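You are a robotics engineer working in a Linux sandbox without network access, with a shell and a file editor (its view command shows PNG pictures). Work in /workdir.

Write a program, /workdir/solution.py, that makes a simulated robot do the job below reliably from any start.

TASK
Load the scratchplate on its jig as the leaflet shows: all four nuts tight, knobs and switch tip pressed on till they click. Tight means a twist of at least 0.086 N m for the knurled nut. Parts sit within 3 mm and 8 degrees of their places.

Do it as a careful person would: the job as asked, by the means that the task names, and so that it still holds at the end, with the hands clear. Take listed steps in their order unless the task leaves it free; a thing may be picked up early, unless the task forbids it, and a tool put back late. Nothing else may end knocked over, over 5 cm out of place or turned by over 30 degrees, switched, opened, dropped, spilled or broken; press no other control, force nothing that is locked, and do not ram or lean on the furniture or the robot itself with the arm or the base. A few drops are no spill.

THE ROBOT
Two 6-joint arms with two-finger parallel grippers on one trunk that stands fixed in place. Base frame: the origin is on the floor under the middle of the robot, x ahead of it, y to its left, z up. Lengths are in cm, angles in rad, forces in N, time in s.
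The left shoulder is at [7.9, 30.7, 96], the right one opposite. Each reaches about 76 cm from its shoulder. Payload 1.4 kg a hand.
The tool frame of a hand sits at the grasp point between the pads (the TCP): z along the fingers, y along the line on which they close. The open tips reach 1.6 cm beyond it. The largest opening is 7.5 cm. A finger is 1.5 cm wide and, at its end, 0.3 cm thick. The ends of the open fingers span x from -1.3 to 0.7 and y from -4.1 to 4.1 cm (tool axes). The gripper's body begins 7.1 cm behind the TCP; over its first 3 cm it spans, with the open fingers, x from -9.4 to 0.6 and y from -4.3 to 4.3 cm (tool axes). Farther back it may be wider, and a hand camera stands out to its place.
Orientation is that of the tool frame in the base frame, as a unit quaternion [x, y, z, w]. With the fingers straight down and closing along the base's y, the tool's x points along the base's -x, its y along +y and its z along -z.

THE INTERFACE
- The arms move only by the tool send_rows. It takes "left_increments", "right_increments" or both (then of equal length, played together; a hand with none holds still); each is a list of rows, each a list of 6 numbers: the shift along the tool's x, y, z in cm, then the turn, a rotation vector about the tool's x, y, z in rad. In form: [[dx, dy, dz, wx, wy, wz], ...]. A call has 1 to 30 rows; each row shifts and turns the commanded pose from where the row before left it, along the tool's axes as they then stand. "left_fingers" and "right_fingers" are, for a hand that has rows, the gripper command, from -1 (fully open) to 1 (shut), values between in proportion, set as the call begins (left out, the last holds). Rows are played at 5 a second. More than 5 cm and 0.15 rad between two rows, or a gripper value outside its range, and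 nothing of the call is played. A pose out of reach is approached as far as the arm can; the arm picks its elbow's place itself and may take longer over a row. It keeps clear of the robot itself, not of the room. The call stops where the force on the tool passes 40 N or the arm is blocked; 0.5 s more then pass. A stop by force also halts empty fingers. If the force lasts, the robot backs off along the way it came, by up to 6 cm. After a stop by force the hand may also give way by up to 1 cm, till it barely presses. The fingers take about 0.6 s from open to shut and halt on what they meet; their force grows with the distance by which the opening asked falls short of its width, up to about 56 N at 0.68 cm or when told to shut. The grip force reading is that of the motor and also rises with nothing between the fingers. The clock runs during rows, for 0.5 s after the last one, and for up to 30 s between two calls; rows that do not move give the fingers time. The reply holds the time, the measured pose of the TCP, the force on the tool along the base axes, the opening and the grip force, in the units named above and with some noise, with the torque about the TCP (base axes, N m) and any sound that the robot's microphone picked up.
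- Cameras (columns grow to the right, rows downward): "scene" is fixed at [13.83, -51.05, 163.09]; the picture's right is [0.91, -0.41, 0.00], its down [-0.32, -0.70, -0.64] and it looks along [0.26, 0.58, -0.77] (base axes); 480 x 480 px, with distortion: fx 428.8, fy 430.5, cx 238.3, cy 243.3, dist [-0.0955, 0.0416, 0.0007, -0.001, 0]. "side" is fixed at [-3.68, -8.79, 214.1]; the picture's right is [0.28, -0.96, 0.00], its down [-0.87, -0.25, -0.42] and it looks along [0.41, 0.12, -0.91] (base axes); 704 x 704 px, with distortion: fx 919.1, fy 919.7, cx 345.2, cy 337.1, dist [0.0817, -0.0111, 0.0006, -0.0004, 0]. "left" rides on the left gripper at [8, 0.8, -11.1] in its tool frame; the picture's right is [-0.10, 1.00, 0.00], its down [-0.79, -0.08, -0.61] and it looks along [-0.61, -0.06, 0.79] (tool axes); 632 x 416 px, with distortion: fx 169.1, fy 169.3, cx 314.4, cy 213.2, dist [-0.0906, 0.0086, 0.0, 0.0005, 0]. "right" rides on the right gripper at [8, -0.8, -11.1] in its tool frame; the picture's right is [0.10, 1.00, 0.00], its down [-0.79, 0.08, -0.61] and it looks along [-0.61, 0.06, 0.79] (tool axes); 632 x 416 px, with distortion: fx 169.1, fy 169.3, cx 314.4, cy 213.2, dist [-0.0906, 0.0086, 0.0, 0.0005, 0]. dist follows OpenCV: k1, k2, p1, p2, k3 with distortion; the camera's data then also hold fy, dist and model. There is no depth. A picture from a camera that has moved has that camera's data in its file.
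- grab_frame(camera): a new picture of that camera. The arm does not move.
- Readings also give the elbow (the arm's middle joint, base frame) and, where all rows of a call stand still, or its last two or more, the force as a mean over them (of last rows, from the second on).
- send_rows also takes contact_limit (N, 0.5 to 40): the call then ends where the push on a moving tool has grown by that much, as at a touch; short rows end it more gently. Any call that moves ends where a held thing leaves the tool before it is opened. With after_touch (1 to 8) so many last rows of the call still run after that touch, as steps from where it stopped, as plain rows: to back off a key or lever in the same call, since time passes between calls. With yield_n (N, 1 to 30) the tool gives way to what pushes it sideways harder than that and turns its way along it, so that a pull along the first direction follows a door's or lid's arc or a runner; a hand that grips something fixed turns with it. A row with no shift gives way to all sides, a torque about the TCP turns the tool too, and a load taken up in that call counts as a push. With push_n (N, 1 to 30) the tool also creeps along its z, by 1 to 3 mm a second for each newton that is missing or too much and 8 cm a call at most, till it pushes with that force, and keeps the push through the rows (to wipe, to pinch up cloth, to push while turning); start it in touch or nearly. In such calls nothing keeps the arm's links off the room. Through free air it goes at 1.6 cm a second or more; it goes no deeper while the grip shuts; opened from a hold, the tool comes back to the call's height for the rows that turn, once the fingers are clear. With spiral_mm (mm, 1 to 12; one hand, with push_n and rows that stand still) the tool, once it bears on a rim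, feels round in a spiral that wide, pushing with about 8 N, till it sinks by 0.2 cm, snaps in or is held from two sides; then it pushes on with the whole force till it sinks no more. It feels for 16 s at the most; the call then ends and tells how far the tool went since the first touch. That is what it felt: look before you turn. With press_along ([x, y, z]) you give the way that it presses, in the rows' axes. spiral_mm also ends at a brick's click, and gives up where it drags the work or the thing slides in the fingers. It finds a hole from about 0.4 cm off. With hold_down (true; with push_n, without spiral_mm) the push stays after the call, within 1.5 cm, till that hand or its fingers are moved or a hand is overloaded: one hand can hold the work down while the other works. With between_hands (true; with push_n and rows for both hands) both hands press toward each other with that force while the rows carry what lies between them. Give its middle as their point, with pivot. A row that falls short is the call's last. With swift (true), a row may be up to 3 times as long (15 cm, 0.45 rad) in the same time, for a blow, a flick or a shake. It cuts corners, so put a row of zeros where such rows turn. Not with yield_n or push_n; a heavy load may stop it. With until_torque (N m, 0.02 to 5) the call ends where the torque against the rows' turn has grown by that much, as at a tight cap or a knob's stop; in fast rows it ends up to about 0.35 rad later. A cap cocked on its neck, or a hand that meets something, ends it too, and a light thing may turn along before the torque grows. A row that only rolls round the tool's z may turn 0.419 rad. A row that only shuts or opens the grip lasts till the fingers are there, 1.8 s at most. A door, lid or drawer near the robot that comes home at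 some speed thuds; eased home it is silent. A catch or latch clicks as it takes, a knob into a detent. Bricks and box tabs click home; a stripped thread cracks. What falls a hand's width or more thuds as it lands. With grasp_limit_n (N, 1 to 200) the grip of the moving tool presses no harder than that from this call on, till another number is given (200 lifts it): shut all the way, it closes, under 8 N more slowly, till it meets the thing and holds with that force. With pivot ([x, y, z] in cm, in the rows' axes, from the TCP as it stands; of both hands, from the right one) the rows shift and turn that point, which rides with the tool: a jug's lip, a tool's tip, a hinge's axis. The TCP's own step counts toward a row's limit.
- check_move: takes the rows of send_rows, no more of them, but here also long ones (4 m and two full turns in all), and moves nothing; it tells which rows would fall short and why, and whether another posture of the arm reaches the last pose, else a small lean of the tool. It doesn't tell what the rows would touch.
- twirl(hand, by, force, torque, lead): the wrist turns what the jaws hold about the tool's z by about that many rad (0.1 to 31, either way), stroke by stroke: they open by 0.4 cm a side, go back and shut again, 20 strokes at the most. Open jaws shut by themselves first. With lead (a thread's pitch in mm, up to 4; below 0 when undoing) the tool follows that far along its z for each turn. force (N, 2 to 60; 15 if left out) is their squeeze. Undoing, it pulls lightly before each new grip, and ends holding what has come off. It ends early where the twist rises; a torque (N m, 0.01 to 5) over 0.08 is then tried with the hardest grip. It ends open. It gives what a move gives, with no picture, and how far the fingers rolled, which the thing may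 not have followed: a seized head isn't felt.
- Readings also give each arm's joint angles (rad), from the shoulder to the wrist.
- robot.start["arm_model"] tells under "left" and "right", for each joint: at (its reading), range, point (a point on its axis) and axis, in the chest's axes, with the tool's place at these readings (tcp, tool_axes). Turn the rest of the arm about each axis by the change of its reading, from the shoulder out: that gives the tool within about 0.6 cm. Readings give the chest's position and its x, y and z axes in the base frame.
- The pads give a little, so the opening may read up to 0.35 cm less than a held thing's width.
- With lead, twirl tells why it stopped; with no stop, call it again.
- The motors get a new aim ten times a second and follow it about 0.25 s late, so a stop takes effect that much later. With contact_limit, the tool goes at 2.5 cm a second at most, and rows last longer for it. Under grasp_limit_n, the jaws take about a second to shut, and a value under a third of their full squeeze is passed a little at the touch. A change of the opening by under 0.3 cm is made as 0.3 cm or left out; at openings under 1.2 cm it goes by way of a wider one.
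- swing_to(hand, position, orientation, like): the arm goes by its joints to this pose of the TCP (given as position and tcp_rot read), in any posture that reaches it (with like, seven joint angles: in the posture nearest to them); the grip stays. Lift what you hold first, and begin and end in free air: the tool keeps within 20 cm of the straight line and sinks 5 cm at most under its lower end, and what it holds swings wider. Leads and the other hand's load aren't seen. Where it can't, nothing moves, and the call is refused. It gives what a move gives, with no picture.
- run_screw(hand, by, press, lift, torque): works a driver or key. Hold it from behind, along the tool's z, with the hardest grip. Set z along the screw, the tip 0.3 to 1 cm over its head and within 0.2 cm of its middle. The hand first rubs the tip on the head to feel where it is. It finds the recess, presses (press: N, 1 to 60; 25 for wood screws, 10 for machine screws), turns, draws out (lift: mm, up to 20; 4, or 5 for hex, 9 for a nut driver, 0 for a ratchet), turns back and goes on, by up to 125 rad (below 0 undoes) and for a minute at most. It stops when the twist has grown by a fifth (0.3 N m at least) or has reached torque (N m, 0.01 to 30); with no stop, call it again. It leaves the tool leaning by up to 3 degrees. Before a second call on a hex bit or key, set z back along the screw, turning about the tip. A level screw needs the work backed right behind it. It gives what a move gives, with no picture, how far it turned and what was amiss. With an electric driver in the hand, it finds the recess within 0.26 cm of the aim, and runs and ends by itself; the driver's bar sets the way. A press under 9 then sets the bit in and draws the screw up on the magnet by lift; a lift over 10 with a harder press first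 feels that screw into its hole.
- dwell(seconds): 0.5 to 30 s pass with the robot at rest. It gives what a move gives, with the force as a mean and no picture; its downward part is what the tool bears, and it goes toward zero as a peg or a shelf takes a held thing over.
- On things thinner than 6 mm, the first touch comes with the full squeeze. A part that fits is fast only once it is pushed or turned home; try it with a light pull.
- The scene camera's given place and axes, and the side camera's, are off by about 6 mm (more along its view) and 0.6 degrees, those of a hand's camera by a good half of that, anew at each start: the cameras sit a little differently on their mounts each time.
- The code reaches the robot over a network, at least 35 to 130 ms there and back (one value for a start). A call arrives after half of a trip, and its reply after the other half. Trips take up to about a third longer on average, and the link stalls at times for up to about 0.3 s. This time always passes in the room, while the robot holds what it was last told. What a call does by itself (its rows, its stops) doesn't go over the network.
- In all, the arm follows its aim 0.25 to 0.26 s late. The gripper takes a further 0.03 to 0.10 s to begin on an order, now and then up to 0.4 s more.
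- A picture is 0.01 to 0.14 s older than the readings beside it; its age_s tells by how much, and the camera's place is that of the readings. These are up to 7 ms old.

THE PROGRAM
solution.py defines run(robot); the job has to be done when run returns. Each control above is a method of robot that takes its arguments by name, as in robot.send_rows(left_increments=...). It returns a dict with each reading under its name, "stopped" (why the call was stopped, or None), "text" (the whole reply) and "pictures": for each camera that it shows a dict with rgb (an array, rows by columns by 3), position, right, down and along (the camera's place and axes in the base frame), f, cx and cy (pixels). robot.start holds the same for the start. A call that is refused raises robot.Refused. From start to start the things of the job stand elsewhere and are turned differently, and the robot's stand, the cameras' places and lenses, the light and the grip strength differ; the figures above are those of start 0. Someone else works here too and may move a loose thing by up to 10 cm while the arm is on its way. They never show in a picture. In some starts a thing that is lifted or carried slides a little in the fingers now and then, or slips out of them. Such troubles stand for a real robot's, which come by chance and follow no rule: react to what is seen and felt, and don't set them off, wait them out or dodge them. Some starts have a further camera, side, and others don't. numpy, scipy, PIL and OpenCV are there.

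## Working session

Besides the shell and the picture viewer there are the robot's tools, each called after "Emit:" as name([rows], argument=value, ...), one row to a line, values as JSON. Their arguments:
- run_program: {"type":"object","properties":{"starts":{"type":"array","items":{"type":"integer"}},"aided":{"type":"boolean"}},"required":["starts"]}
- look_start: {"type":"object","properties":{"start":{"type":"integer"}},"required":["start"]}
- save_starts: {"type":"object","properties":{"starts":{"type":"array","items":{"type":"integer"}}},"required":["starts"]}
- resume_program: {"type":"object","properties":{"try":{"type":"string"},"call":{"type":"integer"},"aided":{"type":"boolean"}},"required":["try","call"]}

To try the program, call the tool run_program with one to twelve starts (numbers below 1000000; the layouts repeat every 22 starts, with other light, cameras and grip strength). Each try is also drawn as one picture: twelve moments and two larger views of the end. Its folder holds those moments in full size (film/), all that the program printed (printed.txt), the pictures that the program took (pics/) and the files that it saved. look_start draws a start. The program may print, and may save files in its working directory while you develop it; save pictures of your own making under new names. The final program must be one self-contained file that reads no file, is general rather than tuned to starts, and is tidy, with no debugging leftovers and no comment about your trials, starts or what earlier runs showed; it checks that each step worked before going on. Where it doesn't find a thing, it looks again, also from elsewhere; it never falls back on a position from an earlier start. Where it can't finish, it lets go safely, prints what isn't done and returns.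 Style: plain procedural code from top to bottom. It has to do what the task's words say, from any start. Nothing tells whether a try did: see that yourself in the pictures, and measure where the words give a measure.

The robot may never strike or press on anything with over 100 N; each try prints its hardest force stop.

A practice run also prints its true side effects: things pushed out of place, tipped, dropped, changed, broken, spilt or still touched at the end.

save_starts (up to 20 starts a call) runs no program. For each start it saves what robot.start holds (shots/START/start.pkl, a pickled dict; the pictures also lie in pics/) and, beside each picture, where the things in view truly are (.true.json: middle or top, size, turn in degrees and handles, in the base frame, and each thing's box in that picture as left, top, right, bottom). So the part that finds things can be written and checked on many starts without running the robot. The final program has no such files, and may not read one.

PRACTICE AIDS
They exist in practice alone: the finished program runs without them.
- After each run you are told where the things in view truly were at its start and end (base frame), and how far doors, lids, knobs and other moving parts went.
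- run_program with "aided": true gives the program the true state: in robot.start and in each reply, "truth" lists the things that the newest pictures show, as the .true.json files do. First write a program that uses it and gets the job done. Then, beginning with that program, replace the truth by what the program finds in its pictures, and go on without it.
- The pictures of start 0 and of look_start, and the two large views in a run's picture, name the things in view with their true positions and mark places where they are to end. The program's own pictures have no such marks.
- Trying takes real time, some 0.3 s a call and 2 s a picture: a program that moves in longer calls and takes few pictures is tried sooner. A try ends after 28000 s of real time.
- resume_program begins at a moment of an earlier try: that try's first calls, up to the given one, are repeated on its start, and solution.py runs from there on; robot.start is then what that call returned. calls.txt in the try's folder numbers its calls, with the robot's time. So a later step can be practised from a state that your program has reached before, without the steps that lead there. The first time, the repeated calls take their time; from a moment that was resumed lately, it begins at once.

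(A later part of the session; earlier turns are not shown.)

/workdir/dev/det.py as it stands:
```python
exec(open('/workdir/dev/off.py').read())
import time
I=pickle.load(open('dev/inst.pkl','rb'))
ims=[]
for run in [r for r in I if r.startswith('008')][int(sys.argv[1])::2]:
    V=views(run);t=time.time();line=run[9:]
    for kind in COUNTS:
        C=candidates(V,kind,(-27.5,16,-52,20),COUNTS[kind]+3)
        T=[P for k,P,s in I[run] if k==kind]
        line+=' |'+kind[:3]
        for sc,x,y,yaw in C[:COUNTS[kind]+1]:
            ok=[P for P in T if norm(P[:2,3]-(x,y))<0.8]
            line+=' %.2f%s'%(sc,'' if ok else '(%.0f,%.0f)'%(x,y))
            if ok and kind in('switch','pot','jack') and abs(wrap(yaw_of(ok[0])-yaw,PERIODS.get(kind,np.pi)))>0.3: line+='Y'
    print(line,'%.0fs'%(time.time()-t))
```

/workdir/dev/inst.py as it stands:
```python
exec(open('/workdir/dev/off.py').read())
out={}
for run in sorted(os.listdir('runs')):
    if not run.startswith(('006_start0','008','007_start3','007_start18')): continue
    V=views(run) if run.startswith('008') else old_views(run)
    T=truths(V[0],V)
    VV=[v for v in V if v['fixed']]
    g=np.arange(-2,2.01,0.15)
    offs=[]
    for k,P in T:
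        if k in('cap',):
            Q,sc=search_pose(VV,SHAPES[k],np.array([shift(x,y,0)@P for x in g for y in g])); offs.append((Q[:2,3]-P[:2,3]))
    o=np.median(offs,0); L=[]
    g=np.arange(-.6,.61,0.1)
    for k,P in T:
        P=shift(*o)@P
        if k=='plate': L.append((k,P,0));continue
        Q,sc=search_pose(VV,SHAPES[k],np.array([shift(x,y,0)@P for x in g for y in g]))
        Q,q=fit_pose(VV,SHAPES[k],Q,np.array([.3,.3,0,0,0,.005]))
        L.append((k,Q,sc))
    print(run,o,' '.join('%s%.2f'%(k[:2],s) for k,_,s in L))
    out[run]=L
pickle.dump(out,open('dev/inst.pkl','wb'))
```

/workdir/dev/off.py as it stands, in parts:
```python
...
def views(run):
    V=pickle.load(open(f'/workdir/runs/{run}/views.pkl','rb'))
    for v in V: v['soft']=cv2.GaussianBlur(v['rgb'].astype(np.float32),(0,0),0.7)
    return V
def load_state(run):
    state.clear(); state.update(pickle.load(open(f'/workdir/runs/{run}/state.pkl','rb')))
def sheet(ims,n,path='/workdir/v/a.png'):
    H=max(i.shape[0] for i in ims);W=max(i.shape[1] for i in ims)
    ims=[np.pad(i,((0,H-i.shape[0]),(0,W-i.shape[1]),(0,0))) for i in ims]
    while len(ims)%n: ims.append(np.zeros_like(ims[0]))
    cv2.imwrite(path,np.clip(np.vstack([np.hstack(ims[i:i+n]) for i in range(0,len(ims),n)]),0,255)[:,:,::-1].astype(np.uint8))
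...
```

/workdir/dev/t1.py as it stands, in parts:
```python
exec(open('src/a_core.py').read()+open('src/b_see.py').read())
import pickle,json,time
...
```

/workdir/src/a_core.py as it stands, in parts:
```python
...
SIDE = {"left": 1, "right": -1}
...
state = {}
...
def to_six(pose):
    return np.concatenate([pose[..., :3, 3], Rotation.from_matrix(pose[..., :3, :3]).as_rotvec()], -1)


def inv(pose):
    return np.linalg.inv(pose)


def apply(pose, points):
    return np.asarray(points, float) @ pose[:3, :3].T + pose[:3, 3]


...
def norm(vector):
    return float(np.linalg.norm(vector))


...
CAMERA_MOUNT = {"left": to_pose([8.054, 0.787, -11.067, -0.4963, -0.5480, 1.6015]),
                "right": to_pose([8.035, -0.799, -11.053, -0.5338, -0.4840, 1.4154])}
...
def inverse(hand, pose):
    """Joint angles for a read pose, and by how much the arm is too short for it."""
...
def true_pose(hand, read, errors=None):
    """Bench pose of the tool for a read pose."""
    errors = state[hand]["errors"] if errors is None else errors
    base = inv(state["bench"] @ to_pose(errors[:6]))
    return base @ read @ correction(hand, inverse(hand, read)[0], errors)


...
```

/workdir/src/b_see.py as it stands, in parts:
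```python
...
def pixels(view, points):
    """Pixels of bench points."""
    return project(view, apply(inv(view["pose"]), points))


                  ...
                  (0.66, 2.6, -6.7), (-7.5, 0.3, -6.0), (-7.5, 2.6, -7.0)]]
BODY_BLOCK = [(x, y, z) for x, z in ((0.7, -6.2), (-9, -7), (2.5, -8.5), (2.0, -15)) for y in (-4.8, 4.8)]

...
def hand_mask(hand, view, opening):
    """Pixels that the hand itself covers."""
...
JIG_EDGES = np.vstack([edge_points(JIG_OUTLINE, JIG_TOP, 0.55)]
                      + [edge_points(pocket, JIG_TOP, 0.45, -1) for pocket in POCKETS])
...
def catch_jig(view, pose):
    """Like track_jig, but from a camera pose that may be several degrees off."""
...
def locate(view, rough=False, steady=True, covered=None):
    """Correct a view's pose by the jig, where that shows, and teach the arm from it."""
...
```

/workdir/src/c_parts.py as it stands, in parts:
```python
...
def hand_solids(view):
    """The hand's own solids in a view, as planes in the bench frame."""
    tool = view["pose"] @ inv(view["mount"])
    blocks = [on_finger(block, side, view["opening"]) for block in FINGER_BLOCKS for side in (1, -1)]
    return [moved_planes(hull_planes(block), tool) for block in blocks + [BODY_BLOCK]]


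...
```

```bash
cd /workdir; for s in 23 28 36; do sed 's/np.int64//g' runs/008_start$s/out.txt | cut -c1-130 | sed -n '2,17p'; done | awk '{$1="";$2="";print}'
```

```text
  0 [-7.207 5.981 13. ] [-0.024 0.3 0. ] (363, (363)) [ 0.031 0.06 0.236 0.003 0.005 -0.001]
  1 [-8.218 9.479 13. ] [0.044 0.3 0. ] (380, (380)) [ 0.015 0.116 0.092 -0.001 0.003 -0.004]
  2 [-10.65 -8.757 13. ] [-0.319 0.3 -0. ] (379, (379)) [ 0.083 0.024 0.103 -0.007 0.002 0.004]
  3 [-18.359 -22.468 13. ] [-0.631 0.3 0. ] (358, (359)) [ 0.066 0.032 0.111 -0.009 0.001 0.006]
  4 [-25.103 -31.106 13. ] [-0.846 0.3 -0. ] (137, (139)) [ 0.039 -0.022 -0.038 -0.004 0.003 0.002]
  5 [-18.227 -22.958 13. ] [-0.637 0.3 0. ] (356, (358)) [ 0.016 0.186 0.098 -0.003 0.001 0.001]
  6 [-10.724 -11.407 13. ] [-0.368 0.3 -0. ] (395, (395)) [ 0.017 0.133 0.053 -0.001 0.001 -0.001]
  0 [-0.5 0.5 0. ] (362, (364)) [ 0.114 0.076 -0.047 -0.002 0.002 -0.002]
  1 [ 0.4 0.65 -0. ] (355, (360)) [ 0.052 -0.212 -0.163 0.004 -0.002 0.002]
  2 [0.7 0.15 0. ] (299, (299)) [-0.061 0.081 0.031 -0.004 -0.002 0.001]
  0 [-18.216 -23.056 13. ] [0.627 0.3 0. ] (0, (0)) [-0. -0. -0. 0. -0.001 0.003]
  1 [-13.97 -26.609 13. ] [0.524 0.3 0. ] (0, (0)) [-0. -0. -0. -0. -0.001 0. ]
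  2 [ -9.09 -38.858 13. ] [0.271 0.3 0. ] (0, (0)) [-0. 0. 0. 0.001 -0.001 0.002]
  3 [ -9.738 -36.656 13. ] [ 0.315 0.3 -0. ] (0, (0)) [-0. 0. 0. -0. -0.001 0.001]
  4 [-16.042 -23.297 13. ] [0.599 0.3 0. ] (0, (0)) [ 0. -0. 0. 0.002 0.001 0. ]
  real 61.4
  0 [-5.208 5.916 13. ] [-0.03 0.3 0. ] (345, (349)) [ 1.616 0.138 0.852 0.001 0.055 -0.001]
  1 [-9.807 9.343 13. ] [ 0.037 0.15 -0. ] (141, (351)) [-0.196 0.071 -1.174 -0. -0.038 -0.007]
  2 [-8.782 -9.476 13. ] [-0.328 0.3 0. ] (145, (397)) [ 0.001 -0. -0.001 0.001 0. 0. ]
  3 [-16.758 -23.666 13. ] [-0.639 0.3 -0. ] (50, (336)) [ 0.003 0.001 -0.001 -0.001 0.001 0. ]
  4 [-25.055 -31.064 13. ] [-0.853 0.3 0. ] (27, (125)) [ 0.004 0. -0.002 -0.001 0.003 -0.001]
  5 [-16.569 -24.08 13. ] [-0.643 0.3 0. ] (26, (309)) [ 0.002 -0. -0.001 0.001 0.001 0.001]
  6 [-10.707 -11.363 13. ] [-0.375 0.3 -0. ] (146, (396)) [ 0.001 -0.001 -0.001 0.001 0.001 -0. ]
  0 [-0.5 0.45 0. ] (58, (363)) [ 0.004 -0.001 -0.003 -0.001 0.002 -0.001]
  1 [ 0.4 0.6 -0. ] (46, (355)) [ 0.004 0.002 -0.005 0. 0.002 0.001]
  2 [0.7 0.1 0. ] (161, (307)) [-0.471 -0.075 -0.84 0.026 -0.014 -0.005]
  0 [-16.604 -21.872 13. ] [0.623 0.3 0. ] (256, (256)) [ 0.891 -1.356 0.716 -0.003 0.074 -0.037]
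  1 [-13.988 -26.577 13. ] [0.52 0.3 0. ] (153, (153)) [-0.173 0.104 -0.209 -0.002 -0.005 -0.001]
  2 [ -7.165 -38.317 13. ] [ 0.266 0.3 -0. ] (387, (389)) [ 0.39 0.075 -0.163 -0.006 -0.006 0.004]
  3 [ -9.716 -36.725 13. ] [0.308 0.3 0. ] (346, (350)) [-0.1 0.179 0.076 -0.003 -0.002 -0.003]
  4 [-16.028 -23.317 13. ] [0.594 0.3 0. ] (243, (243)) [-0.033 0.02 -0.025 -0.001 -0. -0.005]
  real 62.394
  0 [ 2.79 5.732 13. ] [-0.025 0.3 0. ] (377, (379)) [-0.105 0.102 -0.141 0.003 0.004 -0.001]
  1 [-15.661 9.22 13. ] [ 0.066 -0.3 0. ] (126, (126)) [-0.277 -0.081 0.07 0.002 -0.009 0.001]
  2 [-14.015 -8.163 13. ] [-0.409 -0.15 0. ] (278, (278)) [-0.017 0.217 0.13 -0.007 0.002 -0.003]
  3 [-11.241 -29.503 13. ] [-0.769 0.3 0. ] (110, (110)) [ 0.068 0.072 0.071 -0.005 0.004 0.003]
  4 [-19.669 -36.996 13. ] [-0.983 0.3 -0. ] (0, (8)) [-0. 0. -0.001 -0. 0.001 0. ]
  5 [ -9.856 -28.501 13. ] [-0.737 0.3 0. ] (120, (120)) [ 0.084 0.221 0.156 -0.008 0.003 -0.003]
  6 [ -1.469 -15.182 13. ] [-0.437 0.3 -0. ] (324, (325)) [ 0.072 0.16 0.043 -0.005 -0.003 -0.002]
  0 [-0.5 0.45 0. ] (354, (358)) [ 0.15 0.072 -0.066 -0.003 0.002 -0.002]
  1 [ 0.4 0.6 -0. ] (339, (344)) [ 0.036 -0.054 -0.126 0.004 -0.002 -0. ]
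  2 [0.7 0.1 0. ] (277, (277)) [-0.098 0.247 -0.03 -0.007 -0.001 -0.002]
  0 [-11.966 -18.086 13. ] [0.755 0.3 0. ] (0, (0)) [-0. 0. 0. 0.001 -0. 0.002]
  1 [ -6.98 -22.705 13. ] [0.624 0.3 0. ] (0, (0)) [ 0. 0. 0. -0.001 0.001 0.001]
  2 [ 0.416 -35.768 13. ] [0.335 0.3 0. ] (0, (0)) [ 0. -0. -0. 0. 0.001 0.001]
  3 [-15.039 -37.784 13. ] [ 0.42 -0.15 0. ] (0, (0)) [ 0. 0. 0. -0. -0.002 0.001]
  4 [-12.091 -18.656 13. ] [0.748 0.3 0. ] (0, (7)) [ 0. -0. -0. 0. 0. 0.]
  real 63.567
```

```bash
cd /workdir; cat >> dev/off.py <<'EOF'
def show(v,k=1,extra=()):
    im=cv2.resize(v['rgb'],None,fx=k,fy=k,interpolation=cv2.INTER_CUBIC).copy()
    cs,_=cv2.findContours(cv2.resize(v['hidden'],None,fx=k,fy=k),cv2.RETR_LIST,cv2.CHAIN_APPROX_NONE);cv2.drawContours(im,cs,-1,(0,255,255),1)
    for pts,col in [(JIG_EDGES[:,0],(255,0,255))]+list(extra):
        for q in pixels(v,pts)[apply(inv(v['pose']),pts)[:,2]>1]: cv2.circle(im,tuple(np.round(((q+.5)*k-.5)*16).astype(int)),10,col,-1,cv2.LINE_AA,4)
    return im
EOF
python3 - <<'EOF'
exec(open('/workdir/dev/off.py').read())
A=views('008_start28');B=views('008_start23');C=views('008_start36')
for V in (A,B,C): print([to_six(inv(CAMERA_MOUNT[v['hand']])@v['mount']) for v in (V[0],V[1],V[10],V[11],V[15])],V[0]['agree'])
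sheet([show(A[0]),show(A[2]),show(B[11]),show(C[11])],2)
EOF
```

```text
[array([-0.109,  0.046,  0.15 ,  0.002,  0.   ,  0.   ]), array([-0.109,  0.047,  0.154,  0.002,  0.   , -0.   ]), array([-0.111,  0.049,  0.148,  0.002,  0.   , -0.001]), array([-0.247,  0.119,  0.235,  0.001,  0.001,  0.005]), array([-0.253,  0.13 ,  0.239,  0.002,  0.002,  0.005])] (321, np.int64(322))
[array([-0.175, -0.1  , -0.511,  0.001,  0.001,  0.002]), array([-0.182, -0.102, -0.515,  0.   ,  0.001,  0.001]), array([-0.176, -0.107, -0.506,  0.   ,  0.001,  0.001]), array([0.241, 0.433, 0.409, 0.001, 0.002, 0.001]), array([0.225, 0.426, 0.407, 0.   , 0.003, 0.001])] (346, np.int64(346))
[array([-0.031,  0.031,  0.071, -0.001,  0.002,  0.004]), array([-0.03 ,  0.032,  0.063, -0.001,  0.002,  0.004]), array([-0.023,  0.028,  0.062, -0.002,  0.002,  0.004]), array([0.225, 0.073, 0.697, 0.   , 0.003, 0.003]), array([ 0.209,  0.066,  0.696, -0.   ,  0.004,  0.003])] (373, np.int64(373))
```

View /workdir/v/a.png

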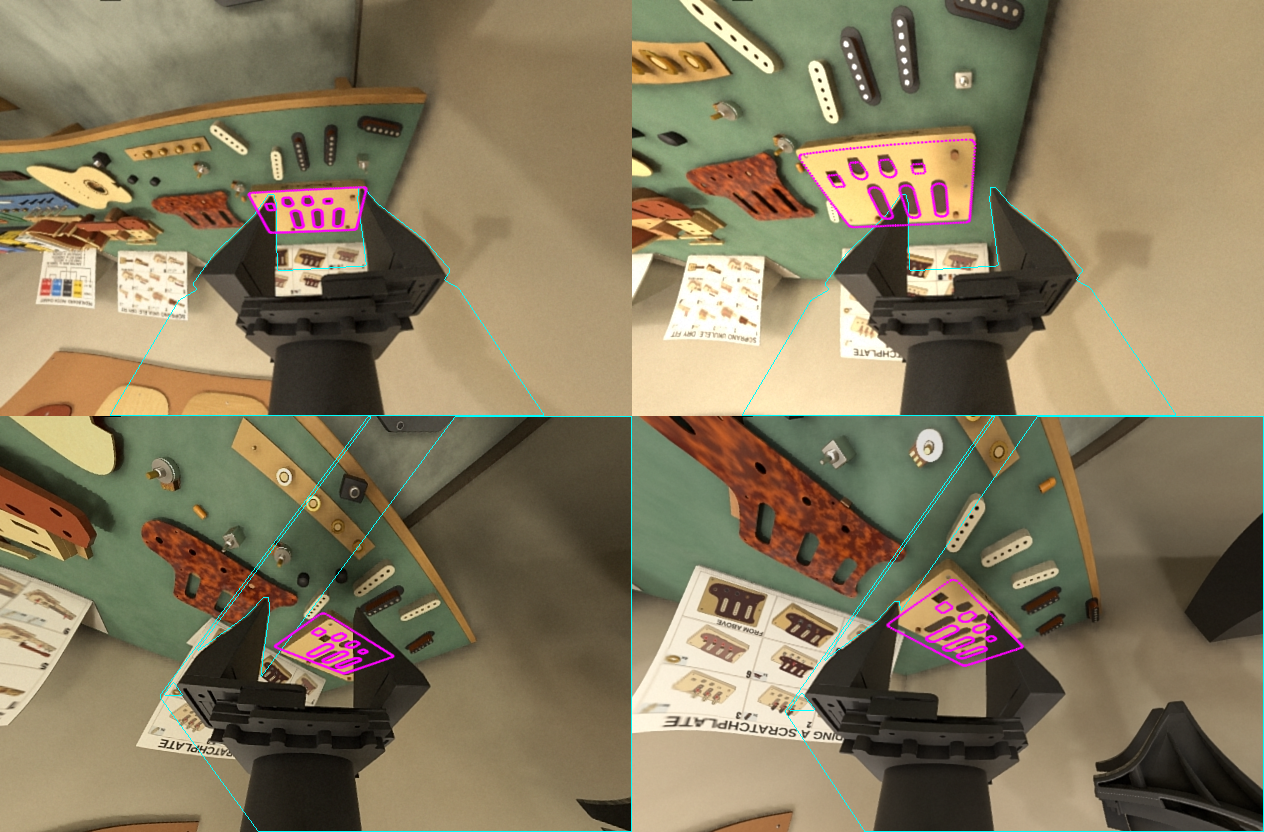

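```bash
cd /workdir; python3 - <<'EOF'
s=open('src/b_see.py').read()
s=s.replace('''BODY_BLOCK = [(x, y, z) for x, z in ((0.7, -6.2), (-9, -7), (2.5, -8.5), (2.0, -15)) for y in (-4.8, 4.8)]''',
'''BODY_BLOCKS = [[(x, y, z) for x, z in ((0.7, -6.6), (-9.4, -7), (0.9, -10.4)) for y in (-4.9, 4.9)],
               [(x, y, z) for x in (-7.5, -1.0) for y in (-3.0, 3.0) for z in (-10, -15)]]''').replace("+ [BODY_BLOCK]","+ BODY_BLOCKS")
open('src/b_see.py','w').write(s)
s=open('src/c_parts.py').read().replace("+ [BODY_BLOCK]","+ BODY_BLOCKS");open('src/c_parts.py','w').write(s)
EOF
python3 - <<'EOF'
exec(open('/workdir/dev/off.py').read())
load_state('008_start28')
A=views('008_start28')
for v in A:
    v['hidden']=hand_mask(v['hand'],v,v['opening'])
    P,inf,ag,us=catch_jig(v,v['pose'])
    nominal=inv(v['bench'])@v['read']
    print(v['hand'],ag,us,to_six(inv(nominal)@P@inv(v['mount'])),inverse(v['hand'],v['read'])[0].round(2))
import glob,json
print([json.load(open(f)).get('age_s') for f in sorted(glob.glob('runs/008_start28/pics/*.json'))])
EOF
```

```text
left 321 322 [ 0.267 -0.217  0.278  0.006  0.067 -0.038] [-0.12  0.12  1.82  0.85  0.04  0.12]
left 345 349 [ 2.134 -0.069  1.393  0.016  0.117 -0.038] [-0.03  1.01  0.66  1.1   0.02 -0.03]
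left 357 362 [ 0.564 -0.033  0.397  0.018  0.068 -0.042] [ 0.04  0.97  0.69  1.22  0.02 -0.03]
left 397 399 [ 0.588  0.672  0.606  0.012  0.068 -0.038] [-0.34  0.95  0.73  1.05  0.02 -0.02]
left 311 311 [ 0.605  1.183  0.781  0.009  0.071 -0.035] [-0.66  0.91  0.79  1.02  0.03 -0.01]
left 121 123 [ 0.787  1.521  0.891  0.008  0.075 -0.034] [-0.87  0.86  0.9   0.98  0.03 -0.01]
left 300 300 [ 0.72   1.385  0.82   0.007  0.072 -0.037] [-0.66  0.95  0.73  1.04  0.03 -0.02]
left 394 396 [ 0.534  0.819  0.721  0.011  0.069 -0.038] [-0.39  0.87  0.9   0.97  0.03 -0.02]
left 357 363 [ 0.972  0.508  0.625  0.026  0.062 -0.047] [-0.19  1.05  0.81  0.74 -0.1  -0.3 ]
left 300 313 [ 0.84   0.399  0.888 -0.02   0.069 -0.012] [-0.11  1.07  0.81  0.61  0.29  0.41]
left 327 327 [-0.446  0.56   0.417 -0.05   0.052 -0.038] [-0.27  0.98  0.85  1.16  0.1   0.93]
right 288 288 [ 0.894 -1.378  0.684 -0.005  0.078 -0.037] [ 0.63  1.02  0.68  1.15 -0.    0.  ]
right 152 152 [ 0.588 -1.182  0.637 -0.003  0.071 -0.037] [ 0.55  0.91  0.85  1.01 -0.01 -0.06]
right 387 389 [ 0.399 -0.82   0.713 -0.008  0.068 -0.033] [ 0.29  0.99  0.7   1.08 -0.01 -0.05]
right 346 350 [ 0.284 -0.762  0.751 -0.009  0.066 -0.037] [ 0.33  0.88  0.9   0.99 -0.01 -0.05]
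right 243 243 [ 0.739 -1.257  0.678 -0.004  0.07  -0.044] [ 0.62  0.91  0.84  1.02 -0.01 -0.06]
[0.113, 0.099, 0.101, 0.091, 0.095, 0.096, 0.111, 0.1, 0.085, 0.109, 0.098, 0.091, 0.111, 0.111, 0.087, 0.1, 0.099, 0.101, 0.109, 0.096, 0.105, 0.113, 0.099]
```

```bash
cd /workdir; python3 - <<'EOF'
exec(open('/workdir/dev/off.py').read())
for r in sorted(glob.glob('runs/008*'))[:6]:
    A=views(r[5:])
    print(r,np.array([norm((v['given']@inv(CAMERA_MOUNT[v['hand']]))[:3,3]-v['read'][:3,3]) for v in A]).round(2))
EOF
sed -n 5,12p runs/008_start28/calls.txt; cat runs/008_start28/pics/$(ls runs/008_start28/pics | grep json | tail -1) | tr -d ' \n'
```

```text
runs/008_start23 [0.07 0.04 0.04 0.07 0.05 0.05 0.08 0.08 0.08 0.06 0.09 0.09 0.02 0.07 0.05 0.13]
runs/008_start24 [0.08 0.08 0.08 0.08 0.06 0.06 0.02 0.1  0.07 0.18 0.09 0.16 0.11 0.1  0.07 0.09]
runs/008_start26 [0.07 0.05 0.06 0.06 0.06 0.06 0.01 0.04 0.06 0.06 0.06 0.05 0.04 0.06 0.04 0.07]
runs/008_start27 [0.07 0.07 0.05 0.06 0.06 0.04 0.1  0.08 0.02 0.08 0.04 0.09 0.06 0.09 0.07 0.08]
runs/008_start28 [0.07 0.13 0.04 0.04 0.03 0.13 0.05 0.05 0.04 0.08 0.03 0.16 0.06 0.07 0.03 0.04]
runs/008_start30 [0.05 0.13 0.09 0.07 0.07 0.05 0.08 0.07 0.09 0.08 0.06 0.08 0.11 0.09 0.07 0.12]
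5 3.1 s grab_frame
6 3.8 s grab_frame
7 6.2 s send_rows
8 6.2 s grab_frame
9 7.6 s send_rows
10 7.7 s grab_frame
11 10.0 s send_rows
12 10.1 s grab_frame
{"position":[39.54,-5.99,97.06],"right":[-0.6089,0.7929,-0.0236],"down":[0.394,0.3281,0.8586],"along":[0.6886,0.5135,-0.5121],"f":169.1,"cx":314.4,"cy":213.2,"fy":169.3,"dist":[-0.0906,0.0086,0.0,0.0005,0],"model":"radial","age_s":0.099}
```

```bash
cd /workdir; cat > dev/reloc.py <<'EOF'
exec(open('/workdir/dev/off.py').read())
for run in sorted(r[5:] for r in glob.glob('runs/008*'))[int(sys.argv[1])::2]:
    load_state(run);V=views(run)
    for h in SIDE: state[h].update(errors=np.zeros(21),sights=[])
    for v in V:
        v['hidden']=hand_mask(v['hand'],v,v['opening'])
        v['pose']=true_pose(v['hand'],v['read'])@v['mount'];state[v['hand']]['mount']=v['mount']
        locate(v,rough=True)
    for v in V:
        if not v['fixed']: v['pose']=true_pose(v['hand'],v['read'])@v['mount']
    print(run,[int(v['agree'][0]) for v in V])
    pickle.dump([{k:x for k,x in v.items() if k!='soft'} for v in V],open(f'runs/{run}/views.pkl','wb'))
EOF
export OMP_NUM_THREADS=1 OPENBLAS_NUM_THREADS=1; (python3 dev/reloc.py 0 > /tmp/a & python3 dev/reloc.py 1 > /tmp/b; wait; cat /tmp/a /tmp/b); python3 dev/inst.py | cut -c1-30 >/dev/null;  (python3 dev/det.py 0 > /tmp/a & python3 dev/det.py 1 > /tmp/b; wait; cat /tmp/a /tmp/b | sed 's/|pla.*|jac/|jac/; s/|nut.*|swi/|swi/')
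```

```text
008_start23 [346, 363, 380, 379, 358, 137, 356, 395, 362, 356, 315, 237, 114, 382, 357, 179]
008_start26 [329, 370, 341, 396, 317, 80, 308, 394, 358, 336, 313, 225, 144, 381, 348, 241]
008_start28 [321, 345, 356, 397, 311, 120, 300, 394, 358, 301, 326, 288, 153, 387, 346, 243]
008_start31 [334, 372, 382, 379, 300, 84, 298, 394, 356, 338, 303, 306, 106, 337, 231, 292]
008_start33 [360, 354, 373, 369, 344, 142, 337, 388, 352, 337, 327, 288, 142, 378, 335, 252]
008_start36 [373, 377, 140, 282, 110, 0, 120, 324, 355, 339, 301, 319, 268, 403, 95, 299]
008_start24 [348, 366, 373, 376, 356, 129, 351, 395, 357, 347, 322, 94, 217, 404, 340, 204]
008_start27 [369, 392, 307, 367, 236, 60, 277, 387, 356, 342, 295, 293, 217, 404, 209, 277]
008_start30 [400, 390, 178, 208, 264, 0, 40, 210, 363, 354, 303, 328, 245, 403, 0, 316]
008_start32 [382, 352, 284, 253, 215, 0, 104, 294, 350, 332, 304, 334, 223, 379, 0, 335]
008_start35 [326, 370, 340, 396, 325, 93, 321, 395, 357, 350, 306, 228, 173, 396, 376, 232]
008_start43 [353, 403, 298, 339, 207, 51, 211, 369, 354, 323, 312, 274, 221, 403, 214, 253]
23 |jac 0.72 0.42(-14,10) |pot 0.89 0.87 0.30(-24,-25) |kno 0.76 0.75(-16,-17) 0.58(-24,-25) |swi 0.71 0.50(-14,-41) |tip 0.64(-11,-38) 0.24(-25,8) 5s
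26 |jac 0.67 0.39(-13,14) |pot 0.96 0.77 0.39(-24,-18) |kno 0.63(-22,-44) 0.48(-11,-18) 0.47 |swi 0.72 0.57(-11,-18) |tip 0.76(-16,-32) 0.25(-25,12) 4s
28 |jac 0.63Y 0.41(-15,-41) |pot 0.93 0.80 0.39(-15,12) |kno 0.82(-15,-42) 0.82 0.50(-21,-44) |swi 0.72 0.59(-21,-43) |tip 0.67(-5,-17) 0.24(-16,-23) 4s
31 |jac 0.64 0.41(-11,-43) |pot 0.79 0.69 0.32(-13,8) |kno 0.86 0.80(-11,-43) 0.47(-17,-43) |swi 0.67 0.52(-17,-44) |tip 0.88(-12,-29) 0.30(-12,-5) 4s
33 |jac 0.63 0.39(-14,15) |pot 0.98 0.96 0.33(-7,-37) |kno 0.84(-23,-14) 0.65 0.54(-12,-19) |swi 0.62 0.54(-14,-42) |tip 0.64(-11,-30) 0.33(-23,-7) 4s
36 |jac 0.58 0.30(-16,-38) |pot 0.77 0.69 0.34(-27,-16) |kno 0.63 0.59(-12,-41) 0.45(-11,-35) |swi 0.72 0.51(-11,-34) |tip 0.82(-23,-13) 0.28(-25,9) 5s
24 |jac 0.52 0.35(-15,15) |pot 0.69 0.41 0.27(-19,-5) |kno 0.69(-14,-21) 0.65 0.40(-16,-35) |swi 0.59 0.43(-16,-35) |tip 0.80(-14,-2) 0.26(-25,8) 5s
27 |jac 0.64 0.37(-13,-43) |pot 0.97 0.81 0.40(-24,-4) |kno 0.82 0.72(-12,-43) 0.52(1,-16) |swi 0.68 0.59(1,-16) |tip 0.78(-16,-35) 0.27(-25,13) 5s
30 |jac 0.67 0.33(-18,-43) |pot 1.01 0.55 0.39(-24,-3) |kno 0.66(-18,-43) 0.55 0.48(-14,-24) |swi 0.65 0.54(-14,-24) |tip 0.74(-13,-31) 0.29(-13,-20) 5s
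32 |jac 0.64 0.35(-12,-25) |pot 0.83 0.72 0.35(-18,-40) |kno 0.83(-11,-25) 0.74 0.43(-17,-27) |swi 0.72 0.57(-17,-27) |tip 0.83(-13,-30) 0.28(-25,13) 5s
35 |jac 0.70 0.38(-15,-36) |pot 1.01 0.64Y 0.38(-24,-14) |kno 0.83(-15,-36) 0.69 0.54(-11,-43) |swi 0.71 0.56(-11,-43) |tip 0.73(-10,-19) 0.26(-25,8) 5s
43 |jac 0.70 0.37(-13,-12) |pot 0.70 0.63Y 0.41(-24,14) |kno 0.83(-13,-12) 0.83 0.53(-13,-7) |swi 0.71 0.54(-13,-7) |tip 0.87(-14,-23) 0.26(-25,19) 5s
```

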